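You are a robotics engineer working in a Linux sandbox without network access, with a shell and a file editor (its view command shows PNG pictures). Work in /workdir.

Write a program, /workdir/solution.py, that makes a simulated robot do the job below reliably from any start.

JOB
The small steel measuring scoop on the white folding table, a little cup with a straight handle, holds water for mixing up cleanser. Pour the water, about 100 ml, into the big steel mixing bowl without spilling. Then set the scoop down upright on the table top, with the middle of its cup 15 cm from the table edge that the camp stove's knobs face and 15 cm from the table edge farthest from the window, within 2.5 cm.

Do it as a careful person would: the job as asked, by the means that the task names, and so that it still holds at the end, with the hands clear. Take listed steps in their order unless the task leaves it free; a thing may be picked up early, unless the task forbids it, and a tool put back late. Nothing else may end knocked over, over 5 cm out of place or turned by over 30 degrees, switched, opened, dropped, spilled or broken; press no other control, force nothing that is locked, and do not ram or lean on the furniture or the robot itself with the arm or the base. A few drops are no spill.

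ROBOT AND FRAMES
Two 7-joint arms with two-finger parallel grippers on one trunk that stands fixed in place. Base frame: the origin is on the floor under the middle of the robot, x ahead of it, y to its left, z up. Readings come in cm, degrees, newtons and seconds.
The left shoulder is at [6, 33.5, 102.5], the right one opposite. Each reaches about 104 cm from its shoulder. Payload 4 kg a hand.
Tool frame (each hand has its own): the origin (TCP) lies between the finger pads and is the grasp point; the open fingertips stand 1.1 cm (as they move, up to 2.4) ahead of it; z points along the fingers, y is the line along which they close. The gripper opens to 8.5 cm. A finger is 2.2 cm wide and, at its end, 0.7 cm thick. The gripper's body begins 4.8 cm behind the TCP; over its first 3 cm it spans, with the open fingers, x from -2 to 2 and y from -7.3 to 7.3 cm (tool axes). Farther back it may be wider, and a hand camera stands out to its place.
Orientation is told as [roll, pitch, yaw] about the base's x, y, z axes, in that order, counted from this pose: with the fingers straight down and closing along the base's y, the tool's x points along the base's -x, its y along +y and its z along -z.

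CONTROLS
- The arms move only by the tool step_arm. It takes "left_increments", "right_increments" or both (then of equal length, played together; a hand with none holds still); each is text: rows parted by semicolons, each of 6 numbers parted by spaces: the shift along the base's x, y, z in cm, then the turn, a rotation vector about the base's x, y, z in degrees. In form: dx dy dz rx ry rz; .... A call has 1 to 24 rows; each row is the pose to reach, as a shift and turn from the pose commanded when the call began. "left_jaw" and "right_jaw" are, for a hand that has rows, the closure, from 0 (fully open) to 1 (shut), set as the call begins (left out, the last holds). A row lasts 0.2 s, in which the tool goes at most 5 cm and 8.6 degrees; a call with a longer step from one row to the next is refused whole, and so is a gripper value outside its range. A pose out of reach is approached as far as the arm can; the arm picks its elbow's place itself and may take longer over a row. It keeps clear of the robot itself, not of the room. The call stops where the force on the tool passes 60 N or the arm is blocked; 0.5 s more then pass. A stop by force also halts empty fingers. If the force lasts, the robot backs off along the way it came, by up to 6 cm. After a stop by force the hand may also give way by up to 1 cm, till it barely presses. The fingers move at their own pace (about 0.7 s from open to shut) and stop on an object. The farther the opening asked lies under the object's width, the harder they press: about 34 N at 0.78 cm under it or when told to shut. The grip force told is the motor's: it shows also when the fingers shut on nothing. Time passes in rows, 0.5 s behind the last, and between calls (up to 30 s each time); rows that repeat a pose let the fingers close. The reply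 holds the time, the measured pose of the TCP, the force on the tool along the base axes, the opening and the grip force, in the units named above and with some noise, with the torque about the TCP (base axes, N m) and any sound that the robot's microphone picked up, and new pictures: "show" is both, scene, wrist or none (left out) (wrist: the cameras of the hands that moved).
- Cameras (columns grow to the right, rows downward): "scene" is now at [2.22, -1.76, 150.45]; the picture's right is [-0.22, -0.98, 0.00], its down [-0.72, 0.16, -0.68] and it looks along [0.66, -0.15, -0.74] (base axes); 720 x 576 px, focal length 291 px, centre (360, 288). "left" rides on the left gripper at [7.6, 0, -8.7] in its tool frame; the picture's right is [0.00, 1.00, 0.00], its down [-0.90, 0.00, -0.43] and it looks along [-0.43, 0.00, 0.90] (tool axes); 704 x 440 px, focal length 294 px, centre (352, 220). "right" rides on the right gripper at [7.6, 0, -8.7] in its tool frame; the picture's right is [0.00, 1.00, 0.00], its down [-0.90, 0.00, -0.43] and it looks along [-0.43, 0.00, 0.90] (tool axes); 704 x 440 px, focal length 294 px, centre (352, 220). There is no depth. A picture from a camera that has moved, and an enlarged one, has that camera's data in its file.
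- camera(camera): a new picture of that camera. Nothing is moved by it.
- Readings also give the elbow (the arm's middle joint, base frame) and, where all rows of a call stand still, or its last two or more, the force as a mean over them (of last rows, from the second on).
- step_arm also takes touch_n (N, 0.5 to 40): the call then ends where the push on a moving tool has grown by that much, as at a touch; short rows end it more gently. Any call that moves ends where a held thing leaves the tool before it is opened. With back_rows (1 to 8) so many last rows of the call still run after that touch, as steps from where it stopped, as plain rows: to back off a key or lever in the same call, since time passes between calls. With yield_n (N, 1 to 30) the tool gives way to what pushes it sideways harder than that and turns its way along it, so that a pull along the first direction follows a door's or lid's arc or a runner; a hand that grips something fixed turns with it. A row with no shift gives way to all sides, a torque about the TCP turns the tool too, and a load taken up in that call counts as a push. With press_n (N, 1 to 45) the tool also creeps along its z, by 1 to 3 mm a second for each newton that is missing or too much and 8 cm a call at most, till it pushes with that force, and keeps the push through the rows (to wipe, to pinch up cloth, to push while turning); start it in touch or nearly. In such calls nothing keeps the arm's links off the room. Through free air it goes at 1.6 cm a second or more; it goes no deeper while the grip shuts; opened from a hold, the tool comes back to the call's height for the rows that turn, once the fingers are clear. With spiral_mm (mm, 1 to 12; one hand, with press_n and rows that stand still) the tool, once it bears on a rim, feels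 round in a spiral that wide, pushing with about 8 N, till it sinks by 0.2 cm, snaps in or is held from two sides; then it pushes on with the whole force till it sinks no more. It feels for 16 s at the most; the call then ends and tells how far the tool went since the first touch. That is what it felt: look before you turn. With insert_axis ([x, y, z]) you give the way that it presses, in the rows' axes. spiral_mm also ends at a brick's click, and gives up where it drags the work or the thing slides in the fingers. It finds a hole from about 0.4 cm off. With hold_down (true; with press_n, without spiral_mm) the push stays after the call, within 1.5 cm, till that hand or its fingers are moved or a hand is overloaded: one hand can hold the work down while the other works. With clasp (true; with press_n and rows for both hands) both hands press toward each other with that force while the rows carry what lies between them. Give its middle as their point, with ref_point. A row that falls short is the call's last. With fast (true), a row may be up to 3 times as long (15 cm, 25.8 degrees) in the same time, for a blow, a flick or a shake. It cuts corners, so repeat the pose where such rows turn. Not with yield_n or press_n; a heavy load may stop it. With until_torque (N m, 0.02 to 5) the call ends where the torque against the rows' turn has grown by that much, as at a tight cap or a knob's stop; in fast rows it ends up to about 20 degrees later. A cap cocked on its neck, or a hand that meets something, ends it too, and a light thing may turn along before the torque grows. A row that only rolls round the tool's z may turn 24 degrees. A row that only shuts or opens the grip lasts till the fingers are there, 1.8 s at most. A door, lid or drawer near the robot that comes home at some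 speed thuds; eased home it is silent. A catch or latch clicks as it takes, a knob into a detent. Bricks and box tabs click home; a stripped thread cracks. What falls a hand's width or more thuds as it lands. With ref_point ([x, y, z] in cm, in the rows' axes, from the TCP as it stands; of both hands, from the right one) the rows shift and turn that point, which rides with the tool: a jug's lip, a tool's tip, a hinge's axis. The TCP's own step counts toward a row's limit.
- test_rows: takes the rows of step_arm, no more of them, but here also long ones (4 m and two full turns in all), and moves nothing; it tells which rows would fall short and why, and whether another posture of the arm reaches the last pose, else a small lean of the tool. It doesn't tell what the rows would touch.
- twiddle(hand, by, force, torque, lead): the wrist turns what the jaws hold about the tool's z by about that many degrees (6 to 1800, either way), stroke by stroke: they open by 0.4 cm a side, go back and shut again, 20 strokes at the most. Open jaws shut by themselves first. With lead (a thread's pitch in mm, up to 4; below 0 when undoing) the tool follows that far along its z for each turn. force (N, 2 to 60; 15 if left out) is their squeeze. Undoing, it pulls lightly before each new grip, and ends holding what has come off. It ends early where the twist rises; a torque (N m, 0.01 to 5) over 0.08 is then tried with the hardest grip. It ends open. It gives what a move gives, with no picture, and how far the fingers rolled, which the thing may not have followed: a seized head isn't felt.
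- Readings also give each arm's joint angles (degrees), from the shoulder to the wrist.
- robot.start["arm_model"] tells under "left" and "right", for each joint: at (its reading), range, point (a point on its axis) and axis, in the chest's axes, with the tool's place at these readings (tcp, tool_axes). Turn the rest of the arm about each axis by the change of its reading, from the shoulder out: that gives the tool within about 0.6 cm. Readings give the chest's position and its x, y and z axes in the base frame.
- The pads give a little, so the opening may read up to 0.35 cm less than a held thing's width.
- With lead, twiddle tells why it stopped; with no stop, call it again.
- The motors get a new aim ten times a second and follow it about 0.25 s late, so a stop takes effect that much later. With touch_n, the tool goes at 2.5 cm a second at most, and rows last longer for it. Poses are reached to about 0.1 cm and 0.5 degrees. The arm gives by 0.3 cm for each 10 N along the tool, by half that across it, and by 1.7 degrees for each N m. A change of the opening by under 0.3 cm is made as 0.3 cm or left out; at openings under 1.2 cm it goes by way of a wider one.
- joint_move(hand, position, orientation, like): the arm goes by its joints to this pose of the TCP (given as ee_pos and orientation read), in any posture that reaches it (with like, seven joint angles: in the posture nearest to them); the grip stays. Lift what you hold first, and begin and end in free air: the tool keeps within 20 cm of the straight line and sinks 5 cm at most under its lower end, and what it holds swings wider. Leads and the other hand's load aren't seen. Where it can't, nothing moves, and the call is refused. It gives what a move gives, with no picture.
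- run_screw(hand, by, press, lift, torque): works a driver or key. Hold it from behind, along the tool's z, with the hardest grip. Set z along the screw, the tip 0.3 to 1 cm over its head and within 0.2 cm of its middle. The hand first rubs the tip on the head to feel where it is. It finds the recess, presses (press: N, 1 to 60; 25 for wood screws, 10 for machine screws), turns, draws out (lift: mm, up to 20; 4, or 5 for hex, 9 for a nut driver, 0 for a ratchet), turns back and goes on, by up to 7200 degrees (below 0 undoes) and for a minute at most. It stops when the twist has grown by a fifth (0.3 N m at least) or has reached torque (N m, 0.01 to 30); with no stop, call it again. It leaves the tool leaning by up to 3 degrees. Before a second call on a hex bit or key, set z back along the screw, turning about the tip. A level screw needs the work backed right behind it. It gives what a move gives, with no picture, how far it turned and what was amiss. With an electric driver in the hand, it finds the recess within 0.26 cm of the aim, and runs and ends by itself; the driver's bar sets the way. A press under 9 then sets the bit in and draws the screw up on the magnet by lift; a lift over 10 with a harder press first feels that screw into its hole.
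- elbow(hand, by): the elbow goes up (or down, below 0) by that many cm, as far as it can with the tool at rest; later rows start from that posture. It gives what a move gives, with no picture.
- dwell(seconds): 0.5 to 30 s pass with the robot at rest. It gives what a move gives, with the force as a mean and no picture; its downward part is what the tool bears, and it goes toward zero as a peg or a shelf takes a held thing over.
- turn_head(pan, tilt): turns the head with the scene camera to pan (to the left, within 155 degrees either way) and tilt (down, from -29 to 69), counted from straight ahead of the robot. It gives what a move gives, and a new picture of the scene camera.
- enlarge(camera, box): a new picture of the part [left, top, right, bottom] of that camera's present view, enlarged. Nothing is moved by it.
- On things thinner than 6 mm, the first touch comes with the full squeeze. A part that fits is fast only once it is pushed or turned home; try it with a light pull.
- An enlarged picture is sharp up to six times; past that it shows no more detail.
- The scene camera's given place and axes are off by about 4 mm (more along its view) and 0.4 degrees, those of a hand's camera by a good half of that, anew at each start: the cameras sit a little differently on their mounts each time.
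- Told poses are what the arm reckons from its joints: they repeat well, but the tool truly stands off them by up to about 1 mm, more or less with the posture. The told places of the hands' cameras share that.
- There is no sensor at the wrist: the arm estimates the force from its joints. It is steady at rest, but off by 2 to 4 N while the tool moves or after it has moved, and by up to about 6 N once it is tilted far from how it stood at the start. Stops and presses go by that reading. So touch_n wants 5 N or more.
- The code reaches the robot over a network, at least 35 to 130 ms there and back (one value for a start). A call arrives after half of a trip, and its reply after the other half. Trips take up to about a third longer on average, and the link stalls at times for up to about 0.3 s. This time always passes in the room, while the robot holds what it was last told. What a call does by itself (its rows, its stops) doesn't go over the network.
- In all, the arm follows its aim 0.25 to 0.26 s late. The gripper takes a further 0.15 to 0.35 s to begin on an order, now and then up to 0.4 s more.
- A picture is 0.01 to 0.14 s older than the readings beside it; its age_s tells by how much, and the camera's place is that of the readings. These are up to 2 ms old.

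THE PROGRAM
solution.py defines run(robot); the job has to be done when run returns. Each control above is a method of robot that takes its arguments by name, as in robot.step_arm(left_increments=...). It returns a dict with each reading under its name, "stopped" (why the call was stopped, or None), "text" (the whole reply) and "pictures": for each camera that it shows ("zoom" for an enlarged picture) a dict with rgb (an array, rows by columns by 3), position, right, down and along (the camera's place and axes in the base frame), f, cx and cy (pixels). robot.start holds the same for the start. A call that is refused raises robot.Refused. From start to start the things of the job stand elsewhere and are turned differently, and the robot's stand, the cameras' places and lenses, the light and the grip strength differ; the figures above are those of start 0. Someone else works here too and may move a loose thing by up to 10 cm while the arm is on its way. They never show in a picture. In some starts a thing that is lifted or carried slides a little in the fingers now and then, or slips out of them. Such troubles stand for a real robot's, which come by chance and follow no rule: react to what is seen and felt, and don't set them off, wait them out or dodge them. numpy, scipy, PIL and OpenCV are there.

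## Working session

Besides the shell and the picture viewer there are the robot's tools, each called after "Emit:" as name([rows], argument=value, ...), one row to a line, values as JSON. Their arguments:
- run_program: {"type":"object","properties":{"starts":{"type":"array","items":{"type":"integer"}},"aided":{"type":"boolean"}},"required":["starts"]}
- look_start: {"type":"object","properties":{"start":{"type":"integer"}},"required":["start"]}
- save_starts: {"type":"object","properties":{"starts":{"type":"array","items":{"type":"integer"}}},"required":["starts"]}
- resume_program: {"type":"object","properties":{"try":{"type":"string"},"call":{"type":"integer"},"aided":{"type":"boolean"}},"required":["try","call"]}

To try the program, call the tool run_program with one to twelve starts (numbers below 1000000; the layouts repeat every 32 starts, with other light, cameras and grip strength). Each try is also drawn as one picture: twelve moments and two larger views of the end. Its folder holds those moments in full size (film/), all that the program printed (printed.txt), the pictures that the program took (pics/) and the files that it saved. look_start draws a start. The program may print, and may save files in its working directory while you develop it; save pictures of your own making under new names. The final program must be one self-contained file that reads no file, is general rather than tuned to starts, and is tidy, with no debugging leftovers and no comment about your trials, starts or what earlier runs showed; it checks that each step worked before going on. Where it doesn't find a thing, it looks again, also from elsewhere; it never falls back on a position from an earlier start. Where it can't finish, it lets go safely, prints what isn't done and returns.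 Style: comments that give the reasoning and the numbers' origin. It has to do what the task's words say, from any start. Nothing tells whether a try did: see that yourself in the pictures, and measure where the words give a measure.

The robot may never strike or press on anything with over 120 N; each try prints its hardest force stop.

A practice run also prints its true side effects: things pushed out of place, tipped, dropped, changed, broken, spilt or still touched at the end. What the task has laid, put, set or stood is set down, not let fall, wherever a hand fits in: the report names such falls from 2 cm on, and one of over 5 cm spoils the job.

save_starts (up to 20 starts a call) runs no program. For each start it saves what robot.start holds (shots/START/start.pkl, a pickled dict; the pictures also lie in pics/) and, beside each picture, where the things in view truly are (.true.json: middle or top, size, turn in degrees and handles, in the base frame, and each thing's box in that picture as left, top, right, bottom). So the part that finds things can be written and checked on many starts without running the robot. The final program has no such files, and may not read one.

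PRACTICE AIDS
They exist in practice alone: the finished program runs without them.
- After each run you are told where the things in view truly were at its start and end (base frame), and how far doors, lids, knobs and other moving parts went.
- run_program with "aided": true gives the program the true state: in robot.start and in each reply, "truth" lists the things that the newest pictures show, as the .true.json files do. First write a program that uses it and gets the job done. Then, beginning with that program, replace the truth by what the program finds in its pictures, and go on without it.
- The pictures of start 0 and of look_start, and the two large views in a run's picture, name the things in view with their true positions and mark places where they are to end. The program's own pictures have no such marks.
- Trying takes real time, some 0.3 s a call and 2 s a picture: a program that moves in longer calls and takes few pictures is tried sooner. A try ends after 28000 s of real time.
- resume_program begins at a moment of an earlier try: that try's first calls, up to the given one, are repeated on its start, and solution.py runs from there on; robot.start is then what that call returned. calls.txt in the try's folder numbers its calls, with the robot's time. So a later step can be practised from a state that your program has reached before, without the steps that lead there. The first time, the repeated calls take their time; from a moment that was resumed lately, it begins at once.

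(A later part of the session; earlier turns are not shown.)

```bash
cd /workdir && sed -n 420,1000p dev/final.py
```

```text
    if rim[i] < 0.5:
        return None
    return Hold(np.array([best[0], hold.rim[1], best[1]]), best[2], hold.handle)


def bowl_tint(pic, bowl, hidden):
    """How much bluer the bowl's floor is than its wall. A layer of water adds about 0.08."""
    rgb = pic["rgb"].astype(np.float32) + 5
    tint = np.log(rgb[..., 2] / rgb[..., 0])
    tint[hidden | (pic["rgb"].max(2) > 235)] = np.nan      # glare has no colour
    means = []
    for radii, depth in ((np.arange(1, 6.5, 0.2), BOWL_H - 0.4), (np.arange(12, 12.8, 0.2), 1.3)):
        values = sample(pic, tint, bowl - depth * UP + radii[:, None, None] * CIRCLE)
        means.append(np.nanmedian(values) if np.isfinite(values).any() else np.nan)
    return means[0] - means[1]


# ---------------------------------------------------------------- planning

def clearance(points, table, scene):
    """The least distance from the points to the table, stove, pot, bowl and the scoop's handle."""
    behind = (points - table.corner) @ table.across - table.stove
    height = points[..., 2] - TABLE_Z
    out, aside = ((points - scene.cup) @ heading(scene.handle + a) for a in (0, 90))
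    return np.min([height + 0.5,      # the table's height is known better than the things' places
                   outside(-behind - KNOB_OUT, height - KNOB_H),
                   outside(-behind, height - STOVE_H),
                   POT_SETBACK - behind,
                   outside(level_distance(points, scene.bowl) - BOWL_R, height - BOWL_H),
                   outside(-out, out - HANDLE_END, abs(aside) - 1, abs(height - CUP_H + 0.2) - 0.2)])


def plan_grips(table, scene):
    """Directions and holds with which the open hand can slide in along its fingers, best first."""
    plans = []
    for az, dip in itertools.product(table.az + 90 + np.arange(-80, 66, 5), range(40, 71, 5)):
        hold = Hold.planned(dip, wrap(scene.handle - az))
        tcp, axes = hold.tool_pose(scene.cup, az)
        swept = HAND - np.array([0, 1, 2, 4, 7, 11])[:, None, None] * UP
        gap = clearance(tcp + swept @ axes.T, table, scene)
        reach = np.linalg.norm(tcp + 10 * UP - WRIST_BACK * axes[:, 2] - SHOULDER)
        # Room comes first, up to 1.2 cm (twice the error of the places). Then: a dip at which the
        # camera looks straight into the cup, an easy reach, and a handle that is out of the way of
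        # pouring to the right, which keeps the right arm's wrist on the side away from the stove.
        cost = (4 * max(0, 1.2 - gap) + abs(dip - 55) / 25 + max(0, reach - EASY_REACH) / 2
                + abs(wrap(az - azimuth(scene.cup - SHOULDER))) / 60
                + (not 40 <= hold.handle % 360 <= 225) + max(0, 40 - abs(hold.handle)) / 20)
        if gap > -0.5:                # the knobs are modelled as one rail, which errs on the safe side
            plans.append((cost, az, hold))
    return [plan[1:] for plan in sorted(plans, key=lambda plan: plan[0])]


def pour_poses(hold, spot, lip_az, tips):
    """Tool poses that tip the cup by `tips` about its lip, which stays over `spot`.

    The lip lies at `lip_az` from the tool's direction, between two fingers, so the water misses
    them. Tipping alone would swing the wrist far round; a turn about the vertical makes up for
    that, so that the hand keeps pointing away from the shoulder, give or take 30 degrees.
    """
    level, hinge = tool_axes(0, hold.dip), heading(lip_az + 90)
    lip = hold.rim + CUP_R * heading(lip_az) @ level
    swing = -30 * np.sign(lip_az) - azimuth(turn(hinge, FULL_TIP) @ level[:, 2])
    points = np.vstack([HAND, hold.outline()]) - lip
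    poses = []
    for tip in tips:
        axes = turn(UP, azimuth(spot - SHOULDER) + swing * tip / FULL_TIP) @ turn(hinge, tip) @ level
        # As low as it can be with everything 2 cm over the bowl's rim: a short fall splashes least.
        height = 2 - (points @ axes[2]).min()
        poses.append((spot + height * UP - axes @ lip, axes))
    return poses


# ---------------------------------------------------------------- the arm

class Arm:
    """One arm, moved by poses of its tool in the base frame."""

    def __init__(self, robot, hand):
        self.robot, self.hand = robot, hand
        self.read(robot.start)

    def read(self, reply):
        self.tcp = np.array(reply[self.hand + "_ee_pos"], float)
        angles = reply[self.hand + "_orientation"]
        self.axes = Rotation.from_euler("xyz", angles, degrees=True).as_matrix() @ TOOL_DOWN
        self.width = reply[self.hand + "_gripper_width"]

    def rows(self, poses):
        text = "; ".join(" ".join(f"{x:.3f}" for x in (*(tcp - self.tcp), *turn_between(self.axes, axes)))
                         for tcp, axes in poses)
        return {self.hand + "_increments": text}

    def is_at(self, tcp, axes):
        return np.linalg.norm(tcp - self.tcp) < 0.8 and np.linalg.norm(turn_between(self.axes, axes)) < 3

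    def reaches(self, poses):
        return "fall short" not in self.robot.test_rows(**self.rows(poses))["text"]

    def play(self, poses, **options):
        """Go through the poses, one a row. False if the arm was stopped or fell short."""
        for first in range(0, len(poses), 24):
            part = poses[first:first + 24]
            reply = self.robot.step_arm(**self.rows(part), **options)
            self.read(reply)
            if reply["stopped"] or not self.is_at(*part[-1]):
                return False
        return True

    def go(self, tcp, axes=None, step=4.0, swing=8.0, **options):
        """Go straight, easing in and out, by at most `step` cm and `swing` degrees a row."""
        shift = tcp - self.tcp
        spin = np.zeros(3) if axes is None else turn_between(self.axes, axes)
        count = int(np.pi / 2 * max(np.linalg.norm(shift) / step, np.linalg.norm(spin) / swing)) + 2
        shares = (1 - np.cos(np.pi * np.arange(1, count + 1) / count)) / 2
        return self.play([(self.tcp + s * shift, turn(spin, s) @ self.axes) for s in shares], **options)

    def go_by_joints(self, tcp, axes, **options):
        angles = Rotation.from_matrix(axes @ TOOL_DOWN).as_euler("xyz", degrees=True)
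        try:
            self.read(self.robot.joint_move(hand=self.hand, position=tcp.tolist(),
                                            orientation=angles.tolist(), **options))
        except self.robot.Refused:
            return False
        return self.is_at(tcp, axes)

    def set_jaw(self, closure):
        self.play([(self.tcp, self.axes)] * 3, **{self.hand + "_jaw": closure})

    def look(self):
        return self.robot.camera(camera=self.hand)["pictures"][self.hand]

    def look_closer(self, pic, point, reach):
        """An enlarged picture of what lies within `reach` cm of the point."""
        size = np.array(pic["rgb"].shape[1::-1])
        half = size / 2 * min(1, 2 * reach * pixels_per_cm(pic, point) / size[1])
        middle = np.clip(project(pic, point), half, size - half)
        box = [int(x) for x in (*(middle - half), *(middle + half))]
        return self.robot.enlarge(camera=self.hand, box=box)["pictures"]["zoom"]


# ---------------------------------------------------------------- the job

class Job:
    def __init__(self, robot):
        self.robot = robot
        self.arm = Arm(robot, "right")
        self.table = self.scene = None
        self.hold = None                  # set while the fingers are shut on the scoop
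        self.tipped = self.water_seen = self.placed = False

    # -- looking

    def hidden(self, pic):
        """Mask of the pixels that the fingers and the held scoop cover."""
        if self.hold is None:
            solids = [FINGERS[FINGERS[:, 1] * side > 0] for side in (1, -1)]
        else:
            solids = [np.vstack([FINGERS, self.hold.outline()[:-1]])]
        return covered(pic, *[self.arm.tcp + solid @ self.arm.axes.T for solid in solids])

    def overlook(self, table, along):
        """The pose from which the camera looks straight down on the strip before the stove.

        From 48 cm up it sees about 110 cm along the table; 6 cm in, it is surely over the top and
        the fingers cover only floor. The camera leans 25 degrees to the fingers, hence the dip.
        """
        axes = tool_axes(table.az + 90, 65)
        return table.point(along, 6, 48) - axes @ HAND_CAMERA, axes

    def go_overlook(self, table, along):
        """Go there in the elbow-up posture, from which the grips and the pour are in reach."""
        tcp, axes = self.overlook(table, along)
        if self.arm.tcp[2] < TABLE_Z + 25:
            self.arm.go(self.arm.tcp + (TABLE_Z + 25 - self.arm.tcp[2]) * UP)
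        return self.arm.go_by_joints(tcp, axes, like=ELBOW_UP) or self.arm.go(tcp, axes)

    def park_left_arm(self):
        left = Arm(self.robot, "left")
        if not (left.go(PARK) or left.go_by_joints(PARK, TOOL_DOWN)):
            raise Trouble("the left arm could not be moved out of the way")

    def find_table(self):
        for pan, tilt in ((0, 52), (25, 52), (-25, 52), (0, 35), (0, 65)):
            rough = find_corner(self.robot.turn_head(pan=pan, tilt=tilt)["pictures"]["scene"])
            if rough is None:
                continue
            for along in (36, 20):
                self.go_overlook(rough, along)
                self.table = measure_table(self.arm.look(), rough)
                if self.table is not None:
                    return
        raise Trouble("the table's corner and the stove were not found")

    def survey(self, views=(36, 22, 50, 12)):
        """Find the bowl and the scoop, looking from one place after another along the table."""
        bowl = None
        for along in views:
            if not self.arm.is_at(*self.overlook(self.table, along)):
                self.go_overlook(self.table, along)
            pic = self.arm.look()
            hidden = self.hidden(pic)
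            seen = find_bowl(pic, self.table, hidden)
            bowl = bowl if seen is None else seen
            if bowl is None:
                continue
            for near in cup_candidates(pic, self.table, bowl, hidden):
                close = self.arm.look_closer(pic, near, HANDLE_END + 1.5)
                # From aside the cup's floor may pass for its rim, up to 3 cm off.
                cup = find_cup(close, near, 3.5, self.hidden(close))
                handle = None if cup is None else find_handle(close, cup)
                if handle is not None:
                    self.scene = Scene(cup, handle, bowl)
                    return
        raise Trouble("the bowl was not found" if bowl is None else "no upright scoop was found")

    def check_hold(self):
        """Follow the scoop's sliding in the fingers; returns the picture that showed it."""
        pic = self.arm.look()
        if not HELD_WIDTH[0] < self.arm.width < HELD_WIDTH[1]:
            raise Dropped
        self.hold = find_hold(pic, self.arm.tcp, self.arm.axes, self.hold) or self.hold
        return pic

    # -- taking the scoop

    def slide_in(self):
        """Bring the open fingers round the cup. False if things are not where the survey saw them."""
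        scene = self.scene
        for az, hold in plan_grips(self.table, scene)[:25]:
            tcp, axes = hold.tool_pose(scene.cup, az)
            above = tcp - 9 * axes[:, 2] + 6 * UP
            if self.arm.reaches([(above, axes), (tcp, axes), hold.tool_pose(at_carry(scene.cup), az)]):
                break
        else:
            raise Trouble("there is no room or reach for the hand at the scoop")
        # Someone may move things meanwhile, so look from above, and again from 5.5 cm short of the
        # grip, where the fingertips are about to pass the rim.
        cup, offset = scene.cup, 0.0
        for stop, step in ((above, 4.0), (None, 2.0)):
            if stop is None:
                stop = hold.tool_pose(cup, az)[0] - 5.5 * axes[:, 2]
            if not self.arm.go(stop, axes, step):
                return False
            pic = self.arm.look()
            hidden = self.hidden(pic)
            seen, bowl = find_cup(pic, cup, 2, hidden), find_bowl(pic, self.table, hidden)
            if seen is None or level_distance(seen, scene.cup) > 1.5:
                return False
            if bowl is not None and level_distance(bowl, scene.bowl) > 2.5:
                return False
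            offset = finger_offset(pic, self.arm.tcp, self.arm.axes)
            cup = seen - offset * axes[:, 1]
        tcp = hold.tool_pose(cup, az)[0]
        arrived = (self.arm.go(tcp - 5.5 * axes[:, 2], axes)
                   and self.arm.go(tcp, axes, step=0.8, touch_n=8))
        pic = self.arm.look()
        if not arrived or find_cup(pic, seen, 0.6, self.hidden(pic) & False) is None:
            self.back_out()
            return False
        self.hold = replace(hold, rim=hold.rim + [0, offset, 0])
        return True

    def pick_up(self):
        for _ in range(5):
            if self.slide_in():
                self.arm.set_jaw(1.0)
                self.check_hold()
                # A short lift first: if the grip is bad, the cup only sits back on the table.
                self.carry(self.rim() + 1.5 * UP, step=0.6)
                self.check_hold()
                self.carry(at_carry(self.rim()), step=1.5)
                return
            self.survey()
        raise Trouble("the fingers could not be brought round the scoop")

    # -- carrying and pouring

    def rim(self):
        return self.arm.tcp + self.arm.axes @ self.hold.rim

    def carry(self, rim, az=None, step=2.5):
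        """Move the scoop, level, at 12 cm/s at most and easing in and out, so that it won't slosh."""
        az = azimuth(self.arm.axes[:, 2]) if az is None else az
        self.ensure(self.arm.go(*self.hold.tool_pose(rim, az), step=step, swing=5))

    def ensure(self, arrived):
        if not HELD_WIDTH[0] < self.arm.width < HELD_WIDTH[1]:
            raise Dropped
        if not arrived:
            raise Trouble("the arm was stopped on its way with the scoop")

    def go_over_bowl(self):
        """Carry the scoop over the bowl, as it stands now; returns the picture taken there."""
        rise = 0
        for _ in range(6):
            az = azimuth(self.scene.bowl - SHOULDER)
            # Short of the middle by so much that the camera sees the bowl's floor beyond the scoop.
            short = np.interp(self.hold.dip, [40, 55, 70], [14, 8, 4]) + rise / 2
            self.carry(at_carry(self.scene.bowl) - short * heading(az) + rise * UP, az)
            pic = self.check_hold()
            bowl = find_bowl(pic, self.table, self.hidden(pic))
            if bowl is None:
                rise = min(rise + 10, 20)
                continue
            stayed = level_distance(bowl, self.scene.bowl) < 2.5
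            self.scene.bowl = bowl
            if stayed and rise == 0:
                return pic
            rise = 0
        raise Trouble("the bowl was not found under the scoop")

    def plan_pour(self):
        """The spot and the lip to pour by: the bowl's middle if the arm reaches, else nearer by."""
        side = -1 if 0 <= self.hold.handle % 360 <= 225 else 1      # away from the handle
        toward_robot = -heading(azimuth(self.scene.bowl - SHOULDER))
        for short, lip_az in itertools.product((1.5, 3.5, 5.5), (45 * side, 58 * side)):
            spot = self.scene.bowl + short * toward_robot      # the bowl's floor is 9 cm in radius
            if self.arm.reaches(pour_poses(self.hold, spot, lip_az, np.linspace(0, FULL_TIP, 19))):
                return spot, lip_az
        raise Trouble("the arm cannot tip the scoop over the bowl")

    def pour(self):
        pic = self.go_over_bowl()
        dry = bowl_tint(pic, self.scene.bowl, self.hidden(pic))
        over_bowl = self.arm.tcp, self.arm.axes
        spot, lip_az = self.plan_pour()
        # The half-filled cup holds its water up to about 35 degrees; from 20 on, tip at 7.5 degrees
        # a second, for a thin stream.
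        tips = np.r_[np.arange(0, 20, 3.0), np.arange(20, FULL_TIP + 1, 1.5)]
        poses = pour_poses(self.hold, spot, lip_az, tips)
        self.ensure(self.arm.go(*poses[0], step=1.5, swing=4))
        finished = self.arm.play(poses[1:])
        self.arm.read(self.robot.dwell(seconds=1.5))
        self.check_hold()
        mouth = self.arm.axes @ tool_axes(0, self.hold.dip)[2]
        self.tipped = mouth[2] < 0
        # Come back the same way from wherever the arm got to, and only then judge the pour.
        reached = np.argmin([np.linalg.norm(turn_between(self.arm.axes, axes)) for _, axes in poses])
        self.arm.go(*poses[reached])
        self.ensure(self.arm.play(poses[reached::-2]) and self.arm.go(*over_bowl, step=1.5))
        pic = self.check_hold()
        self.water_seen |= bowl_tint(pic, self.scene.bowl, self.hidden(pic)) - dry > 0.035
        return finished

    # -- putting it down

    def back_out(self):
        """Draw the open fingers back along their length, the way that passes the handle."""
        self.arm.go(self.arm.tcp - 9 * self.arm.axes[:, 2], step=1.5)

    def lower_and_release(self):
        """Lower the level scoop till the table bears it, then let go."""
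        for _ in range(3):
            # The hold is known to about 0.5 cm, so aim under the table and stop at the touch.
            # The force reading wavers in motion: a stop while still high is no touch.
            drop = self.rim()[2] - TABLE_Z - CUP_H
            self.arm.go(self.arm.tcp - (drop + 1.0) * UP, step=0.3, touch_n=6)
            if self.rim()[2] - TABLE_Z - CUP_H < 0.9:
                break
        self.arm.set_jaw(0.0)
        self.hold = None
        self.back_out()

    def set_down(self):
        goal = self.table.point(GOAL, GOAL, CUP_H)
        az = azimuth(goal - SHOULDER)
        self.carry(at_carry(goal), az, step=3.5)
        for height in (4.0, 1.5):
            self.check_hold()
            self.carry(goal + height * UP, az, step=2.0)
        self.lower_and_release()

    def let_go(self):
        """Leave the hand open and clear, whatever is still in it."""
        if self.hold is None:
            return
        if self.arm.width > 0.5:
            self.lower_and_release()
        else:
            # Shut on nothing, the fingertips may be inside the cup: lift them out before opening.
            self.hold = None
            self.arm.go(self.arm.tcp + 6 * UP, step=1.5)
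            self.arm.set_jaw(0.0)

    # -- the whole

    def work(self):
        self.park_left_arm()
        self.find_table()
        self.survey()
        for _ in range(5):
            try:
                self.pick_up()
                for _ in range(2):
                    if not self.tipped:
                        self.pour()
                self.set_down()
            except Dropped:
                self.let_go()
            self.survey(views=(30, 18, 45))
            place = self.table.place_of(self.scene.cup)
            self.placed = np.linalg.norm(place - GOAL) < GOAL_SLACK
            if self.tipped and self.placed:
                print(f"The scoop stands {place[1]:.1f} cm from the knobs' edge "
                      f"and {place[0]:.1f} cm from the edge farthest from the window.")
                return
        raise Trouble("five rounds were not enough")

    def give_up(self):
        """Stand the scoop on the table if it is still held, and lift the hand clear."""
        try:
            if self.hold is not None:
                self.carry(at_carry(self.rim()), step=1.5)
                self.set_down()
        except (Trouble, Dropped):
            self.let_go()
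        if self.table is not None:
            self.go_overlook(self.table, 30)

    def report(self):
        if not self.tipped:
            print("Not done: the scoop has not been emptied into the bowl.")
        elif not self.water_seen:
            print("The scoop was emptied over the bowl, but the water could not be seen in it.")
        else:
            print("The water is in the bowl.")
        if not self.placed:
            print("Not done: the scoop was not seen standing on its spot.")


def at_carry(point):
    return np.array([point[0], point[1], CARRY_Z])


def run(robot):
    job = Job(robot)
    try:
        job.work()
    except (Trouble, robot.Refused) as why:
        print("Stopped:", why)
        job.give_up()
    job.report()
```

```bash
cd /workdir && cat dev/wrap.py dev/an.py dev/lg.py dev/sh.py; ls runs
```

```text
# ---- dev only
import pickle, inspect
class Rec:
    def __init__(s,robot):
        s.r=robot; s.start=robot.start; s.Refused=robot.Refused; s.log=[]; s.T={}; s.note('start',robot.start,{})
    def note(s,name,rep,kw):
        t=rep.get('truth') or []
        if isinstance(t,dict): t=t.get('things',t)
        for x in t: s.T[x['name']]=x
        e={k:v for k,v in rep.items() if k not in('pictures','truth','text')}
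        e['pics']={k:{**v,'rgb':cv2.imencode('.png',v['rgb'])[1]} for k,v in rep.get('pictures',{}).items()}
        e['T']={k:s.T.get(k) for k in ('measuring cup','steel mixing bowl','glass pot lid','left burner knob')}; e['seen']=[x['name'] for x in t]; e['name']=name; e['text']=rep.get('text')
        fr=[f for f in inspect.stack(0) if isinstance(f.frame.f_locals.get('self'),Job)]
        e['tag']='/'.join(f.function for f in fr[::-1] if f.function!='work'); e['kw']={k:v for k,v in kw.items() if 'incr' not in k}
        if fr:
            j=fr[0].frame.f_locals['self']; e['state']={k:(dict(vars(getattr(j,k))) if getattr(j,k) is not None else None) for k in ('table','scene','hold')}
        s.log.append(e)
    def __getattr__(s,name):
        def f(**kw):
            try: rep=getattr(s.r,name)(**kw)
            except s.Refused as why:
                s.note(name,{'stopped':'REFUSED '+str(why)},kw); raise
            s.note(name,rep,kw); return rep
        return f
_run=run
def run(robot):
    r=Rec(robot)
    try: _run(r)
    finally: pickle.dump(r.log,open('log.pkl','wb'))
import sys,glob,pickle,numpy as np; sys.path.insert(0,'dev')
from per import tool_pose,heading,UP,wrap
def cupc(k): return np.array(k['centre'])+4.3*heading(k['yaw']-180)
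def an(run,verbose=False):
    L=pickle.load(open(run+'/log.pkl','rb')); last=None; prev={}; ev=[]; h0=None; worst=(0,0)
    for i,e in enumerate(L):
        if e.get('right_ee_pos'): last=e
        c,b=e['T']['measuring cup'],e['T']['steel mixing bowl']; p,R=tool_pose(last)
        held=(e.get('state') or {}).get('hold') and 7<last['right_gripper_width']<8.2
        if e.get('stopped') and 'lower_and' not in e['tag']: ev.append(f"{i} {e['tag']} STOP {e['stopped'][:90]}")
        if e.get('text') and ('out of reach' in e['text'] or 'fall short' in e['text']): ev.append(f"{i} {e['tag']} "+[l for l in e['text'].split('\n') if 'short' in l][0][:130])
        if e.get('text') and 'sound' in e['text']: ev.append(f"{i} {e['tag']} "+[l for l in e['text'].split('\n') if 'sound' in l][0][:100])
        for n,k in (('cup',c),('bowl',b)):
            if k and n in prev and not(n=='cup' and held) and np.linalg.norm(np.array(k['centre'])-prev[n]['centre'])>(0.5 if n=='cup' else 0.3):
                ev.append(f"{i} {e['tag']} t{last['t']} {n} moved {prev[n]['centre']} {prev[n]['yaw']} -> {k['centre']} {k['yaw']} tcp {np.round(p)}")
            if k: prev[n]=k
        if c and held:
            ih=R.T@(np.array(c['centre'])-p)
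            if h0 is None: h0=ih
            worst=max(worst,(round(float(np.linalg.norm(ih-h0)),1),c['tilt'] if 'pour' not in e['tag'] else -1))
        else: h0=None
        if verbose:
            H=(e.get('state') or {}).get('hold')
            print(i,e['name'][:6],e['tag'],last['t'],np.round(p,1),'w',last['right_gripper_width'],c and (c['centre'],c['tilt'],c['foot_top_z'][0]),H and (np.round(H['rim'],1).tolist(),int(H['dip'])),(e.get('stopped') or '')[:30])
    s=''
    K=[e['T']['left burner knob'] for e in L if e['T']['left burner knob']]
    if K and c:
        goal=np.array(K[0]['centre'])-[68.3,19,0]+[49.5,14.2,0]; s='goal err %.1f tilt %s'%(np.linalg.norm((cupc(c)-goal)[:2]),c['tilt'])
    H=[e['state']['hold'] for e in L if (e.get('state') or {}).get('hold')]
    print(run[5:],'t',last['t'],s,'slide',worst,'grip',H and (int(H[0]['dip']),int(H[0]['handle'])),'|',open(run+'/printed.txt').read().replace('\n',' ').replace('The scoop stands','').replace("cm from the knobs' edge and",'').replace('cm from the edge farthest from the window.','')[:200])
    for x in ev: print('    ',x)
if __name__=='__main__':
    for r in sorted(glob.glob('runs/'+sys.argv[1]+'*')): an(r,len(sys.argv)>2)
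import pickle,sys,numpy as np,cv2
def load(run):
    L=pickle.load(open(f'runs/{run}/log.pkl','rb'))
    for e in L:
        for p in e['pics'].values():
            p['rgb']=cv2.imdecode(p['rgb'],1)
            for k in ('position','right','down','along'): p[k]=np.array(p[k],float)
    return L
if __name__=='__main__':
    for i,e in enumerate(load(sys.argv[1])):
        print(i,e['name'],e['tag'],e.get('t'),e.get('right_ee_pos'),e.get('right_joint angles'),e.get('stopped') or '',list(e['pics']))
        if len(sys.argv)>2 and str(i) in sys.argv[2:]: print(e['text'])
import sys; sys.path.insert(0,'dev')
from lg import load; from mont import mont
# usage: out cols scale run:tag,tag ...
ims=[];lab=[]
for a in sys.argv[4:]:
    run,tags=a.split(':'); L=load(run)
    for t in tags.split(','):
        for e in L:
            if e['tag']==t and e['pics']:
                for p in e['pics'].values(): ims.append(p['rgb'][:,:,::-1].copy()); lab.append(run[4:]+' '+t)
mont(ims,sys.argv[1],int(sys.argv[2]),float(sys.argv[3]),lab)
002_start8
003_start0
004_start0
004_start12
005_start12
005_start16
006_start8
007_start0
007_start1
007_start10
007_start14
007_start2
007_start7
008_start10
008_start3
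008_start8
009_start11
009_start12
009_start13
009_start15
009_start16
009_start17
009_start18
009_start19
009_start4
009_start5
009_start6
009_start9
```

```bash
cd /workdir && python3 dev/an.py 009_start13 v | head -60; python3 dev/an.py 009_start6 v | tail -22
```

```text
0 start  0.0 [ 43.2 -15.7 114.9] w 8.53 ([58.8, -0.4, 76.6], 0, 74.0) None 
1 step_a park_left_arm 5.2 [ 43.2 -15.7 114.9] w 8.53 ([58.8, -0.4, 76.6], 0, 74.0) None 
2 turn_h find_table 6.4 [ 43.2 -15.7 114.9] w 8.53 ([58.8, -0.4, 76.6], 0, 74.0) None 
3 joint_ find_table/go_overlook 14.2 [ 53.5  -3.  110.9] w 8.53 ([58.8, -0.4, 76.6], 0, 74.0) None 
4 camera find_table 14.2 [ 53.5  -3.  110.9] w 8.53 ([58.8, -0.4, 76.6], 0, 74.0) None 
5 joint_ survey/go_overlook 15.3 [ 55.6  -2.4 110.9] w 8.53 ([58.8, -0.4, 76.6], 0, 74.0) None 
6 camera survey 15.3 [ 55.6  -2.4 110.9] w 8.53 ([58.8, -0.4, 76.6], 0, 74.0) None 
7 enlarg survey 15.3 [ 55.6  -2.4 110.9] w 8.53 ([58.8, -0.4, 76.6], 0, 74.0) None 
8 test_r pick_up/slide_in 15.3 [ 55.6  -2.4 110.9] w 8.53 ([58.8, -0.4, 76.6], 0, 74.0) None 
9 step_a pick_up/slide_in 20.0 [57.2 -1.5 90.5] w 8.53 ([58.8, -0.4, 76.6], 0, 74.0) None 
10 camera pick_up/slide_in 20.0 [57.2 -1.5 90.5] w 8.53 ([58.8, -0.4, 76.6], 0, 74.0) None 
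11 step_a pick_up/slide_in 22.9 [59.  -2.3 81.4] w 8.53 ([58.8, -0.4, 76.6], 0, 74.0) None 
12 camera pick_up/slide_in 22.9 [59.  -2.3 81.4] w 8.53 ([58.8, -0.4, 76.6], 0, 74.0) None 
13 step_a pick_up/slide_in 24.3 [59.1 -2.3 81.5] w 8.53 ([58.8, -0.4, 76.6], 0, 74.0) None 
14 step_a pick_up/slide_in 27.7 [61.6 -3.4 76.7] w 8.53 ([58.8, -0.4, 76.6], 0, 74.0) None 
15 camera pick_up/slide_in 27.7 [61.6 -3.4 76.7] w 8.53 ([58.8, -0.4, 76.6], 0, 74.0) None 
16 step_a pick_up/slide_in/back_out 30.6 [57.4 -1.9 84.5] w 8.53 ([58.8, -0.4, 76.6], 0, 74.0) None 
17 step_a pick_up/survey/go_overlook 32.6 [57.4 -1.9 99. ] w 8.53 ([58.8, -0.4, 76.6], 0, 74.0) None 
18 joint_ pick_up/survey/go_overlook 37.6 [ 55.5  -2.4 110.9] w 8.53 ([58.8, -0.4, 76.6], 0, 74.0) None 
19 camera pick_up/survey 37.6 [ 55.5  -2.4 110.9] w 8.53 ([58.8, -0.4, 76.6], 0, 74.0) None 
20 enlarg pick_up/survey 37.6 [ 55.5  -2.4 110.9] w 8.53 ([58.8, -0.4, 76.6], 0, 74.0) None 
21 test_r pick_up/slide_in 37.6 [ 55.5  -2.4 110.9] w 8.53 ([58.8, -0.4, 76.6], 0, 74.0) None 
22 step_a pick_up/slide_in 42.2 [57.2 -1.4 90.5] w 8.53 ([58.8, -0.4, 76.6], 0, 74.0) None 
23 camera pick_up/slide_in 42.2 [57.2 -1.4 90.5] w 8.53 ([58.8, -0.4, 76.6], 0, 74.0) None 
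24 step_a pick_up/slide_in 45.0 [59.1 -2.4 81.5] w 8.53 ([58.8, -0.4, 76.6], 0, 74.0) None 
25 camera pick_up/slide_in 45.0 [59.1 -2.4 81.5] w 8.53 ([58.8, -0.4, 76.6], 0, 74.0) None 
26 step_a pick_up/slide_in 46.4 [59.1 -2.4 81.5] w 8.53 ([58.8, -0.4, 76.6], 0, 74.0) None 
27 step_a pick_up/slide_in 49.8 [61.6 -3.3 76.6] w 8.53 ([58.8, -0.4, 76.6], 0, 74.0) None 
28 camera pick_up/slide_in 49.8 [61.6 -3.3 76.6] w 8.53 ([58.8, -0.4, 76.6], 0, 74.0) None 
29 step_a pick_up/slide_in/back_out 52.8 [57.4 -1.7 84.5] w 8.53 ([58.8, -0.4, 76.6], 0, 74.0) None 
30 step_a pick_up/survey/go_overlook 54.8 [57.4 -1.8 99. ] w 8.53 ([58.8, -0.4, 76.6], 0, 74.0) None 
31 joint_ pick_up/survey/go_overlook 59.8 [ 55.5  -2.3 110.9] w 8.53 ([58.8, -0.4, 76.6], 0, 74.0) None 
32 camera pick_up/survey 59.8 [ 55.5  -2.3 110.9] w 8.53 ([58.8, -0.4, 76.6], 0, 74.0) None 
33 enlarg pick_up/survey 59.8 [ 55.5  -2.3 110.9] w 8.53 ([58.8, -0.4, 76.6], 0, 74.0) None 
34 test_r pick_up/slide_in 59.8 [ 55.5  -2.3 110.9] w 8.53 ([58.8, -0.4, 76.6], 0, 74.0) None 
35 step_a pick_up/slide_in 64.3 [57.2 -1.6 90.4] w 8.53 ([58.8, -0.4, 76.6], 0, 74.0) None 
36 camera pick_up/slide_in 64.3 [57.2 -1.6 90.4] w 8.53 ([58.8, -0.4, 76.6], 0, 74.0) None 
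37 step_a pick_up/slide_in 67.0 [59.  -2.3 81.5] w 8.53 ([58.8, -0.4, 76.6], 0, 74.0) None 
38 camera pick_up/slide_in 67.0 [59.  -2.3 81.5] w 8.53 ([58.8, -0.4, 76.6], 0, 74.0) None 
39 step_a pick_up/slide_in 68.4 [59.1 -2.4 81.5] w 8.53 ([58.8, -0.4, 76.6], 0, 74.0) None 
40 step_a pick_up/slide_in 71.8 [61.7 -3.3 76.7] w 8.53 ([58.8, -0.4, 76.6], 0, 74.0) None 
41 camera pick_up/slide_in 71.8 [61.7 -3.3 76.7] w 8.53 ([58.8, -0.4, 76.6], 0, 74.0) None 
42 step_a pick_up/slide_in/back_out 74.7 [57.4 -1.7 84.6] w 8.53 ([58.8, -0.4, 76.6], 0, 74.0) None 
43 step_a pick_up/survey/go_overlook 76.7 [57.3 -1.8 99. ] w 8.53 ([58.8, -0.4, 76.6], 0, 74.0) None 
44 joint_ pick_up/survey/go_overlook 81.9 [ 55.5  -2.4 110.9] w 8.53 ([58.8, -0.4, 76.6], 0, 74.0) None 
45 camera pick_up/survey 81.9 [ 55.5  -2.4 110.9] w 8.53 ([58.8, -0.4, 76.6], 0, 74.0) None 
46 enlarg pick_up/survey 81.9 [ 55.5  -2.4 110.9] w 8.53 ([58.8, -0.4, 76.6], 0, 74.0) None 
47 test_r pick_up/slide_in 81.9 [ 55.5  -2.4 110.9] w 8.53 ([58.8, -0.4, 76.6], 0, 74.0) None 
48 step_a pick_up/slide_in 86.2 [57.2 -1.5 90.4] w 8.53 ([58.8, -0.4, 76.6], 0, 74.0) None 
49 camera pick_up/slide_in 86.2 [57.2 -1.5 90.4] w 8.53 ([58.8, -0.4, 76.6], 0, 74.0) None 
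50 step_a pick_up/slide_in 89.0 [59.1 -2.3 81.5] w 8.53 ([58.8, -0.4, 76.6], 0, 74.0) None 
51 camera pick_up/slide_in 89.0 [59.1 -2.3 81.5] w 8.53 ([58.8, -0.4, 76.6], 0, 74.0) None 
52 step_a pick_up/slide_in 90.4 [59.  -2.4 81.4] w 8.53 ([58.8, -0.4, 76.6], 0, 74.0) None 
53 step_a pick_up/slide_in 93.8 [61.6 -3.3 76.7] w 8.53 ([58.8, -0.4, 76.6], 0, 74.0) None 
54 camera pick_up/slide_in 93.8 [61.6 -3.3 76.7] w 8.53 ([58.8, -0.4, 76.6], 0, 74.0) None 
55 step_a pick_up/slide_in/back_out 96.8 [57.4 -1.7 84.5] w 8.53 ([58.8, -0.4, 76.6], 0, 74.0) None 
56 step_a pick_up/survey/go_overlook 98.9 [57.3 -1.7 99. ] w 8.53 ([58.8, -0.4, 76.6], 0, 74.0) None 
57 joint_ pick_up/survey/go_overlook 103.9 [ 55.6  -2.4 110.9] w 8.53 ([58.8, -0.4, 76.6], 0, 74.0) None 
58 camera pick_up/survey 103.9 [ 55.6  -2.4 110.9] w 8.53 ([58.8, -0.4, 76.6], 0, 74.0) None 
59 enlarg pick_up/survey 103.9 [ 55.6  -2.4 110.9] w 8.53 ([58.8, -0.4, 76.6], 0, 74.0) None 
27 step_a pour 55.0 [ 75.5 -25.5  94.6] w 7.72 ([73.7, -25.9, 97.8], 109, 88.4) ([-0.1, -0.0, 0.4], 73) 
28 dwell pour 57.1 [ 75.5 -25.5  94.6] w 7.72 ([73.7, -25.9, 97.8], 109, 88.4) ([-0.1, -0.0, 0.4], 73) 
29 camera pour/check_hold 57.1 [ 75.5 -25.5  94.6] w 7.72 ([73.7, -25.9, 97.8], 109, 88.4) ([-0.1, -0.0, 0.4], 73) 
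30 step_a pour 58.7 [ 75.5 -25.6  94.5] w 7.72 ([73.7, -26.0, 97.7], 109, 88.3) ([-0.1, -0.0, 0.4], 73) 
31 step_a pour 64.2 [ 75.6 -21.8  90.3] w 7.68 ([73.9, -19.8, 92.8], 39, 85.1) ([-0.1, -0.0, 0.4], 73) 
32 step_a pour 67.1 [ 73.3 -21.9  89.2] w 7.68 ([69.9, -20.5, 89.6], 1, 86.9) ([-0.1, -0.0, 0.4], 73) 
33 step_a pour 68.5 [ 72.5 -24.2  88.5] w 7.68 ([69.0, -22.9, 88.4], 9, 84.5) ([-0.1, -0.0, 0.4], 73) 
34 camera pour/check_hold 68.5 [ 72.5 -24.2  88.5] w 7.68 ([69.0, -22.9, 88.5], 9, 84.5) ([-0.1, -0.0, 0.4], 73) 
35 step_a set_down/carry 73.4 [49.1  7.  91.2] w 7.68 ([45.6, 6.2, 91.7], 0, 89.0) ([-0.1, -0.0, 0.4], 73) 
36 camera set_down/check_hold 73.4 [49.1  7.  91.2] w 7.68 ([45.6, 6.2, 91.7], 0, 89.0) ([-0.1, -0.0, 0.4], 73) 
37 step_a set_down/carry 75.5 [49.5  7.2 86.3] w 7.68 ([46.0, 6.4, 87.3], 9, 83.2) ([-0.7, -0.0, 3.1], 83) 
38 camera set_down/check_hold 75.5 [49.5  7.2 86.3] w 7.68 ([46.1, 6.4, 87.2], 9, 83.2) ([-0.7, -0.0, 3.1], 83) 
39 step_a set_down/carry 77.2 [49.4  7.2 83.8] w 7.68 ([45.9, 6.4, 84.8], 10, 80.7) ([-0.6, -0.0, 3.1], 84) 
40 step_a set_down/lower_and_release 80.8 [49.4  7.2 81.3] w 7.68 ([45.9, 6.4, 82.3], 10, 78.2) ([-0.6, -0.0, 3.1], 84) 
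41 step_a set_down/lower_and_release 82.6 [49.4  7.2 81.4] w 8.52 ([46.2, 7.3, 76.6], 0, 74.0) ([-0.6, -0.0, 3.1], 84) 
42 step_a set_down/lower_and_release/back_out 85.5 [48.7  6.5 90.4] w 8.52 ([46.2, 7.3, 76.6], 0, 74.0) None 
43 step_a survey/go_overlook 87.1 [48.7  6.6 99. ] w 8.52 ([46.2, 7.3, 76.6], 0, 74.0) None 
44 joint_ survey/go_overlook 89.6 [ 51.  -12.2 110.9] w 8.52 ([46.2, 7.3, 76.6], 0, 74.0) None 
45 camera survey 89.6 [ 51.  -12.2 110.9] w 8.52 ([46.2, 7.3, 76.6], 0, 74.0) None 
46 enlarg survey 89.6 [ 51.  -12.2 110.9] w 8.52 ([46.2, 7.3, 76.6], 0, 74.0) None 
009_start6 t 89.6 goal err 1.4 tilt 0 slide (0.5, -1) grip (65, 154) |  15.1  16.3  The water is in the bowl. 
     41 set_down/lower_and_release t82.6 cup moved [45.9, 6.4, 82.3] -163.0 -> [46.2, 7.3, 76.6] 162.0 tcp [49.  7. 81.]
```

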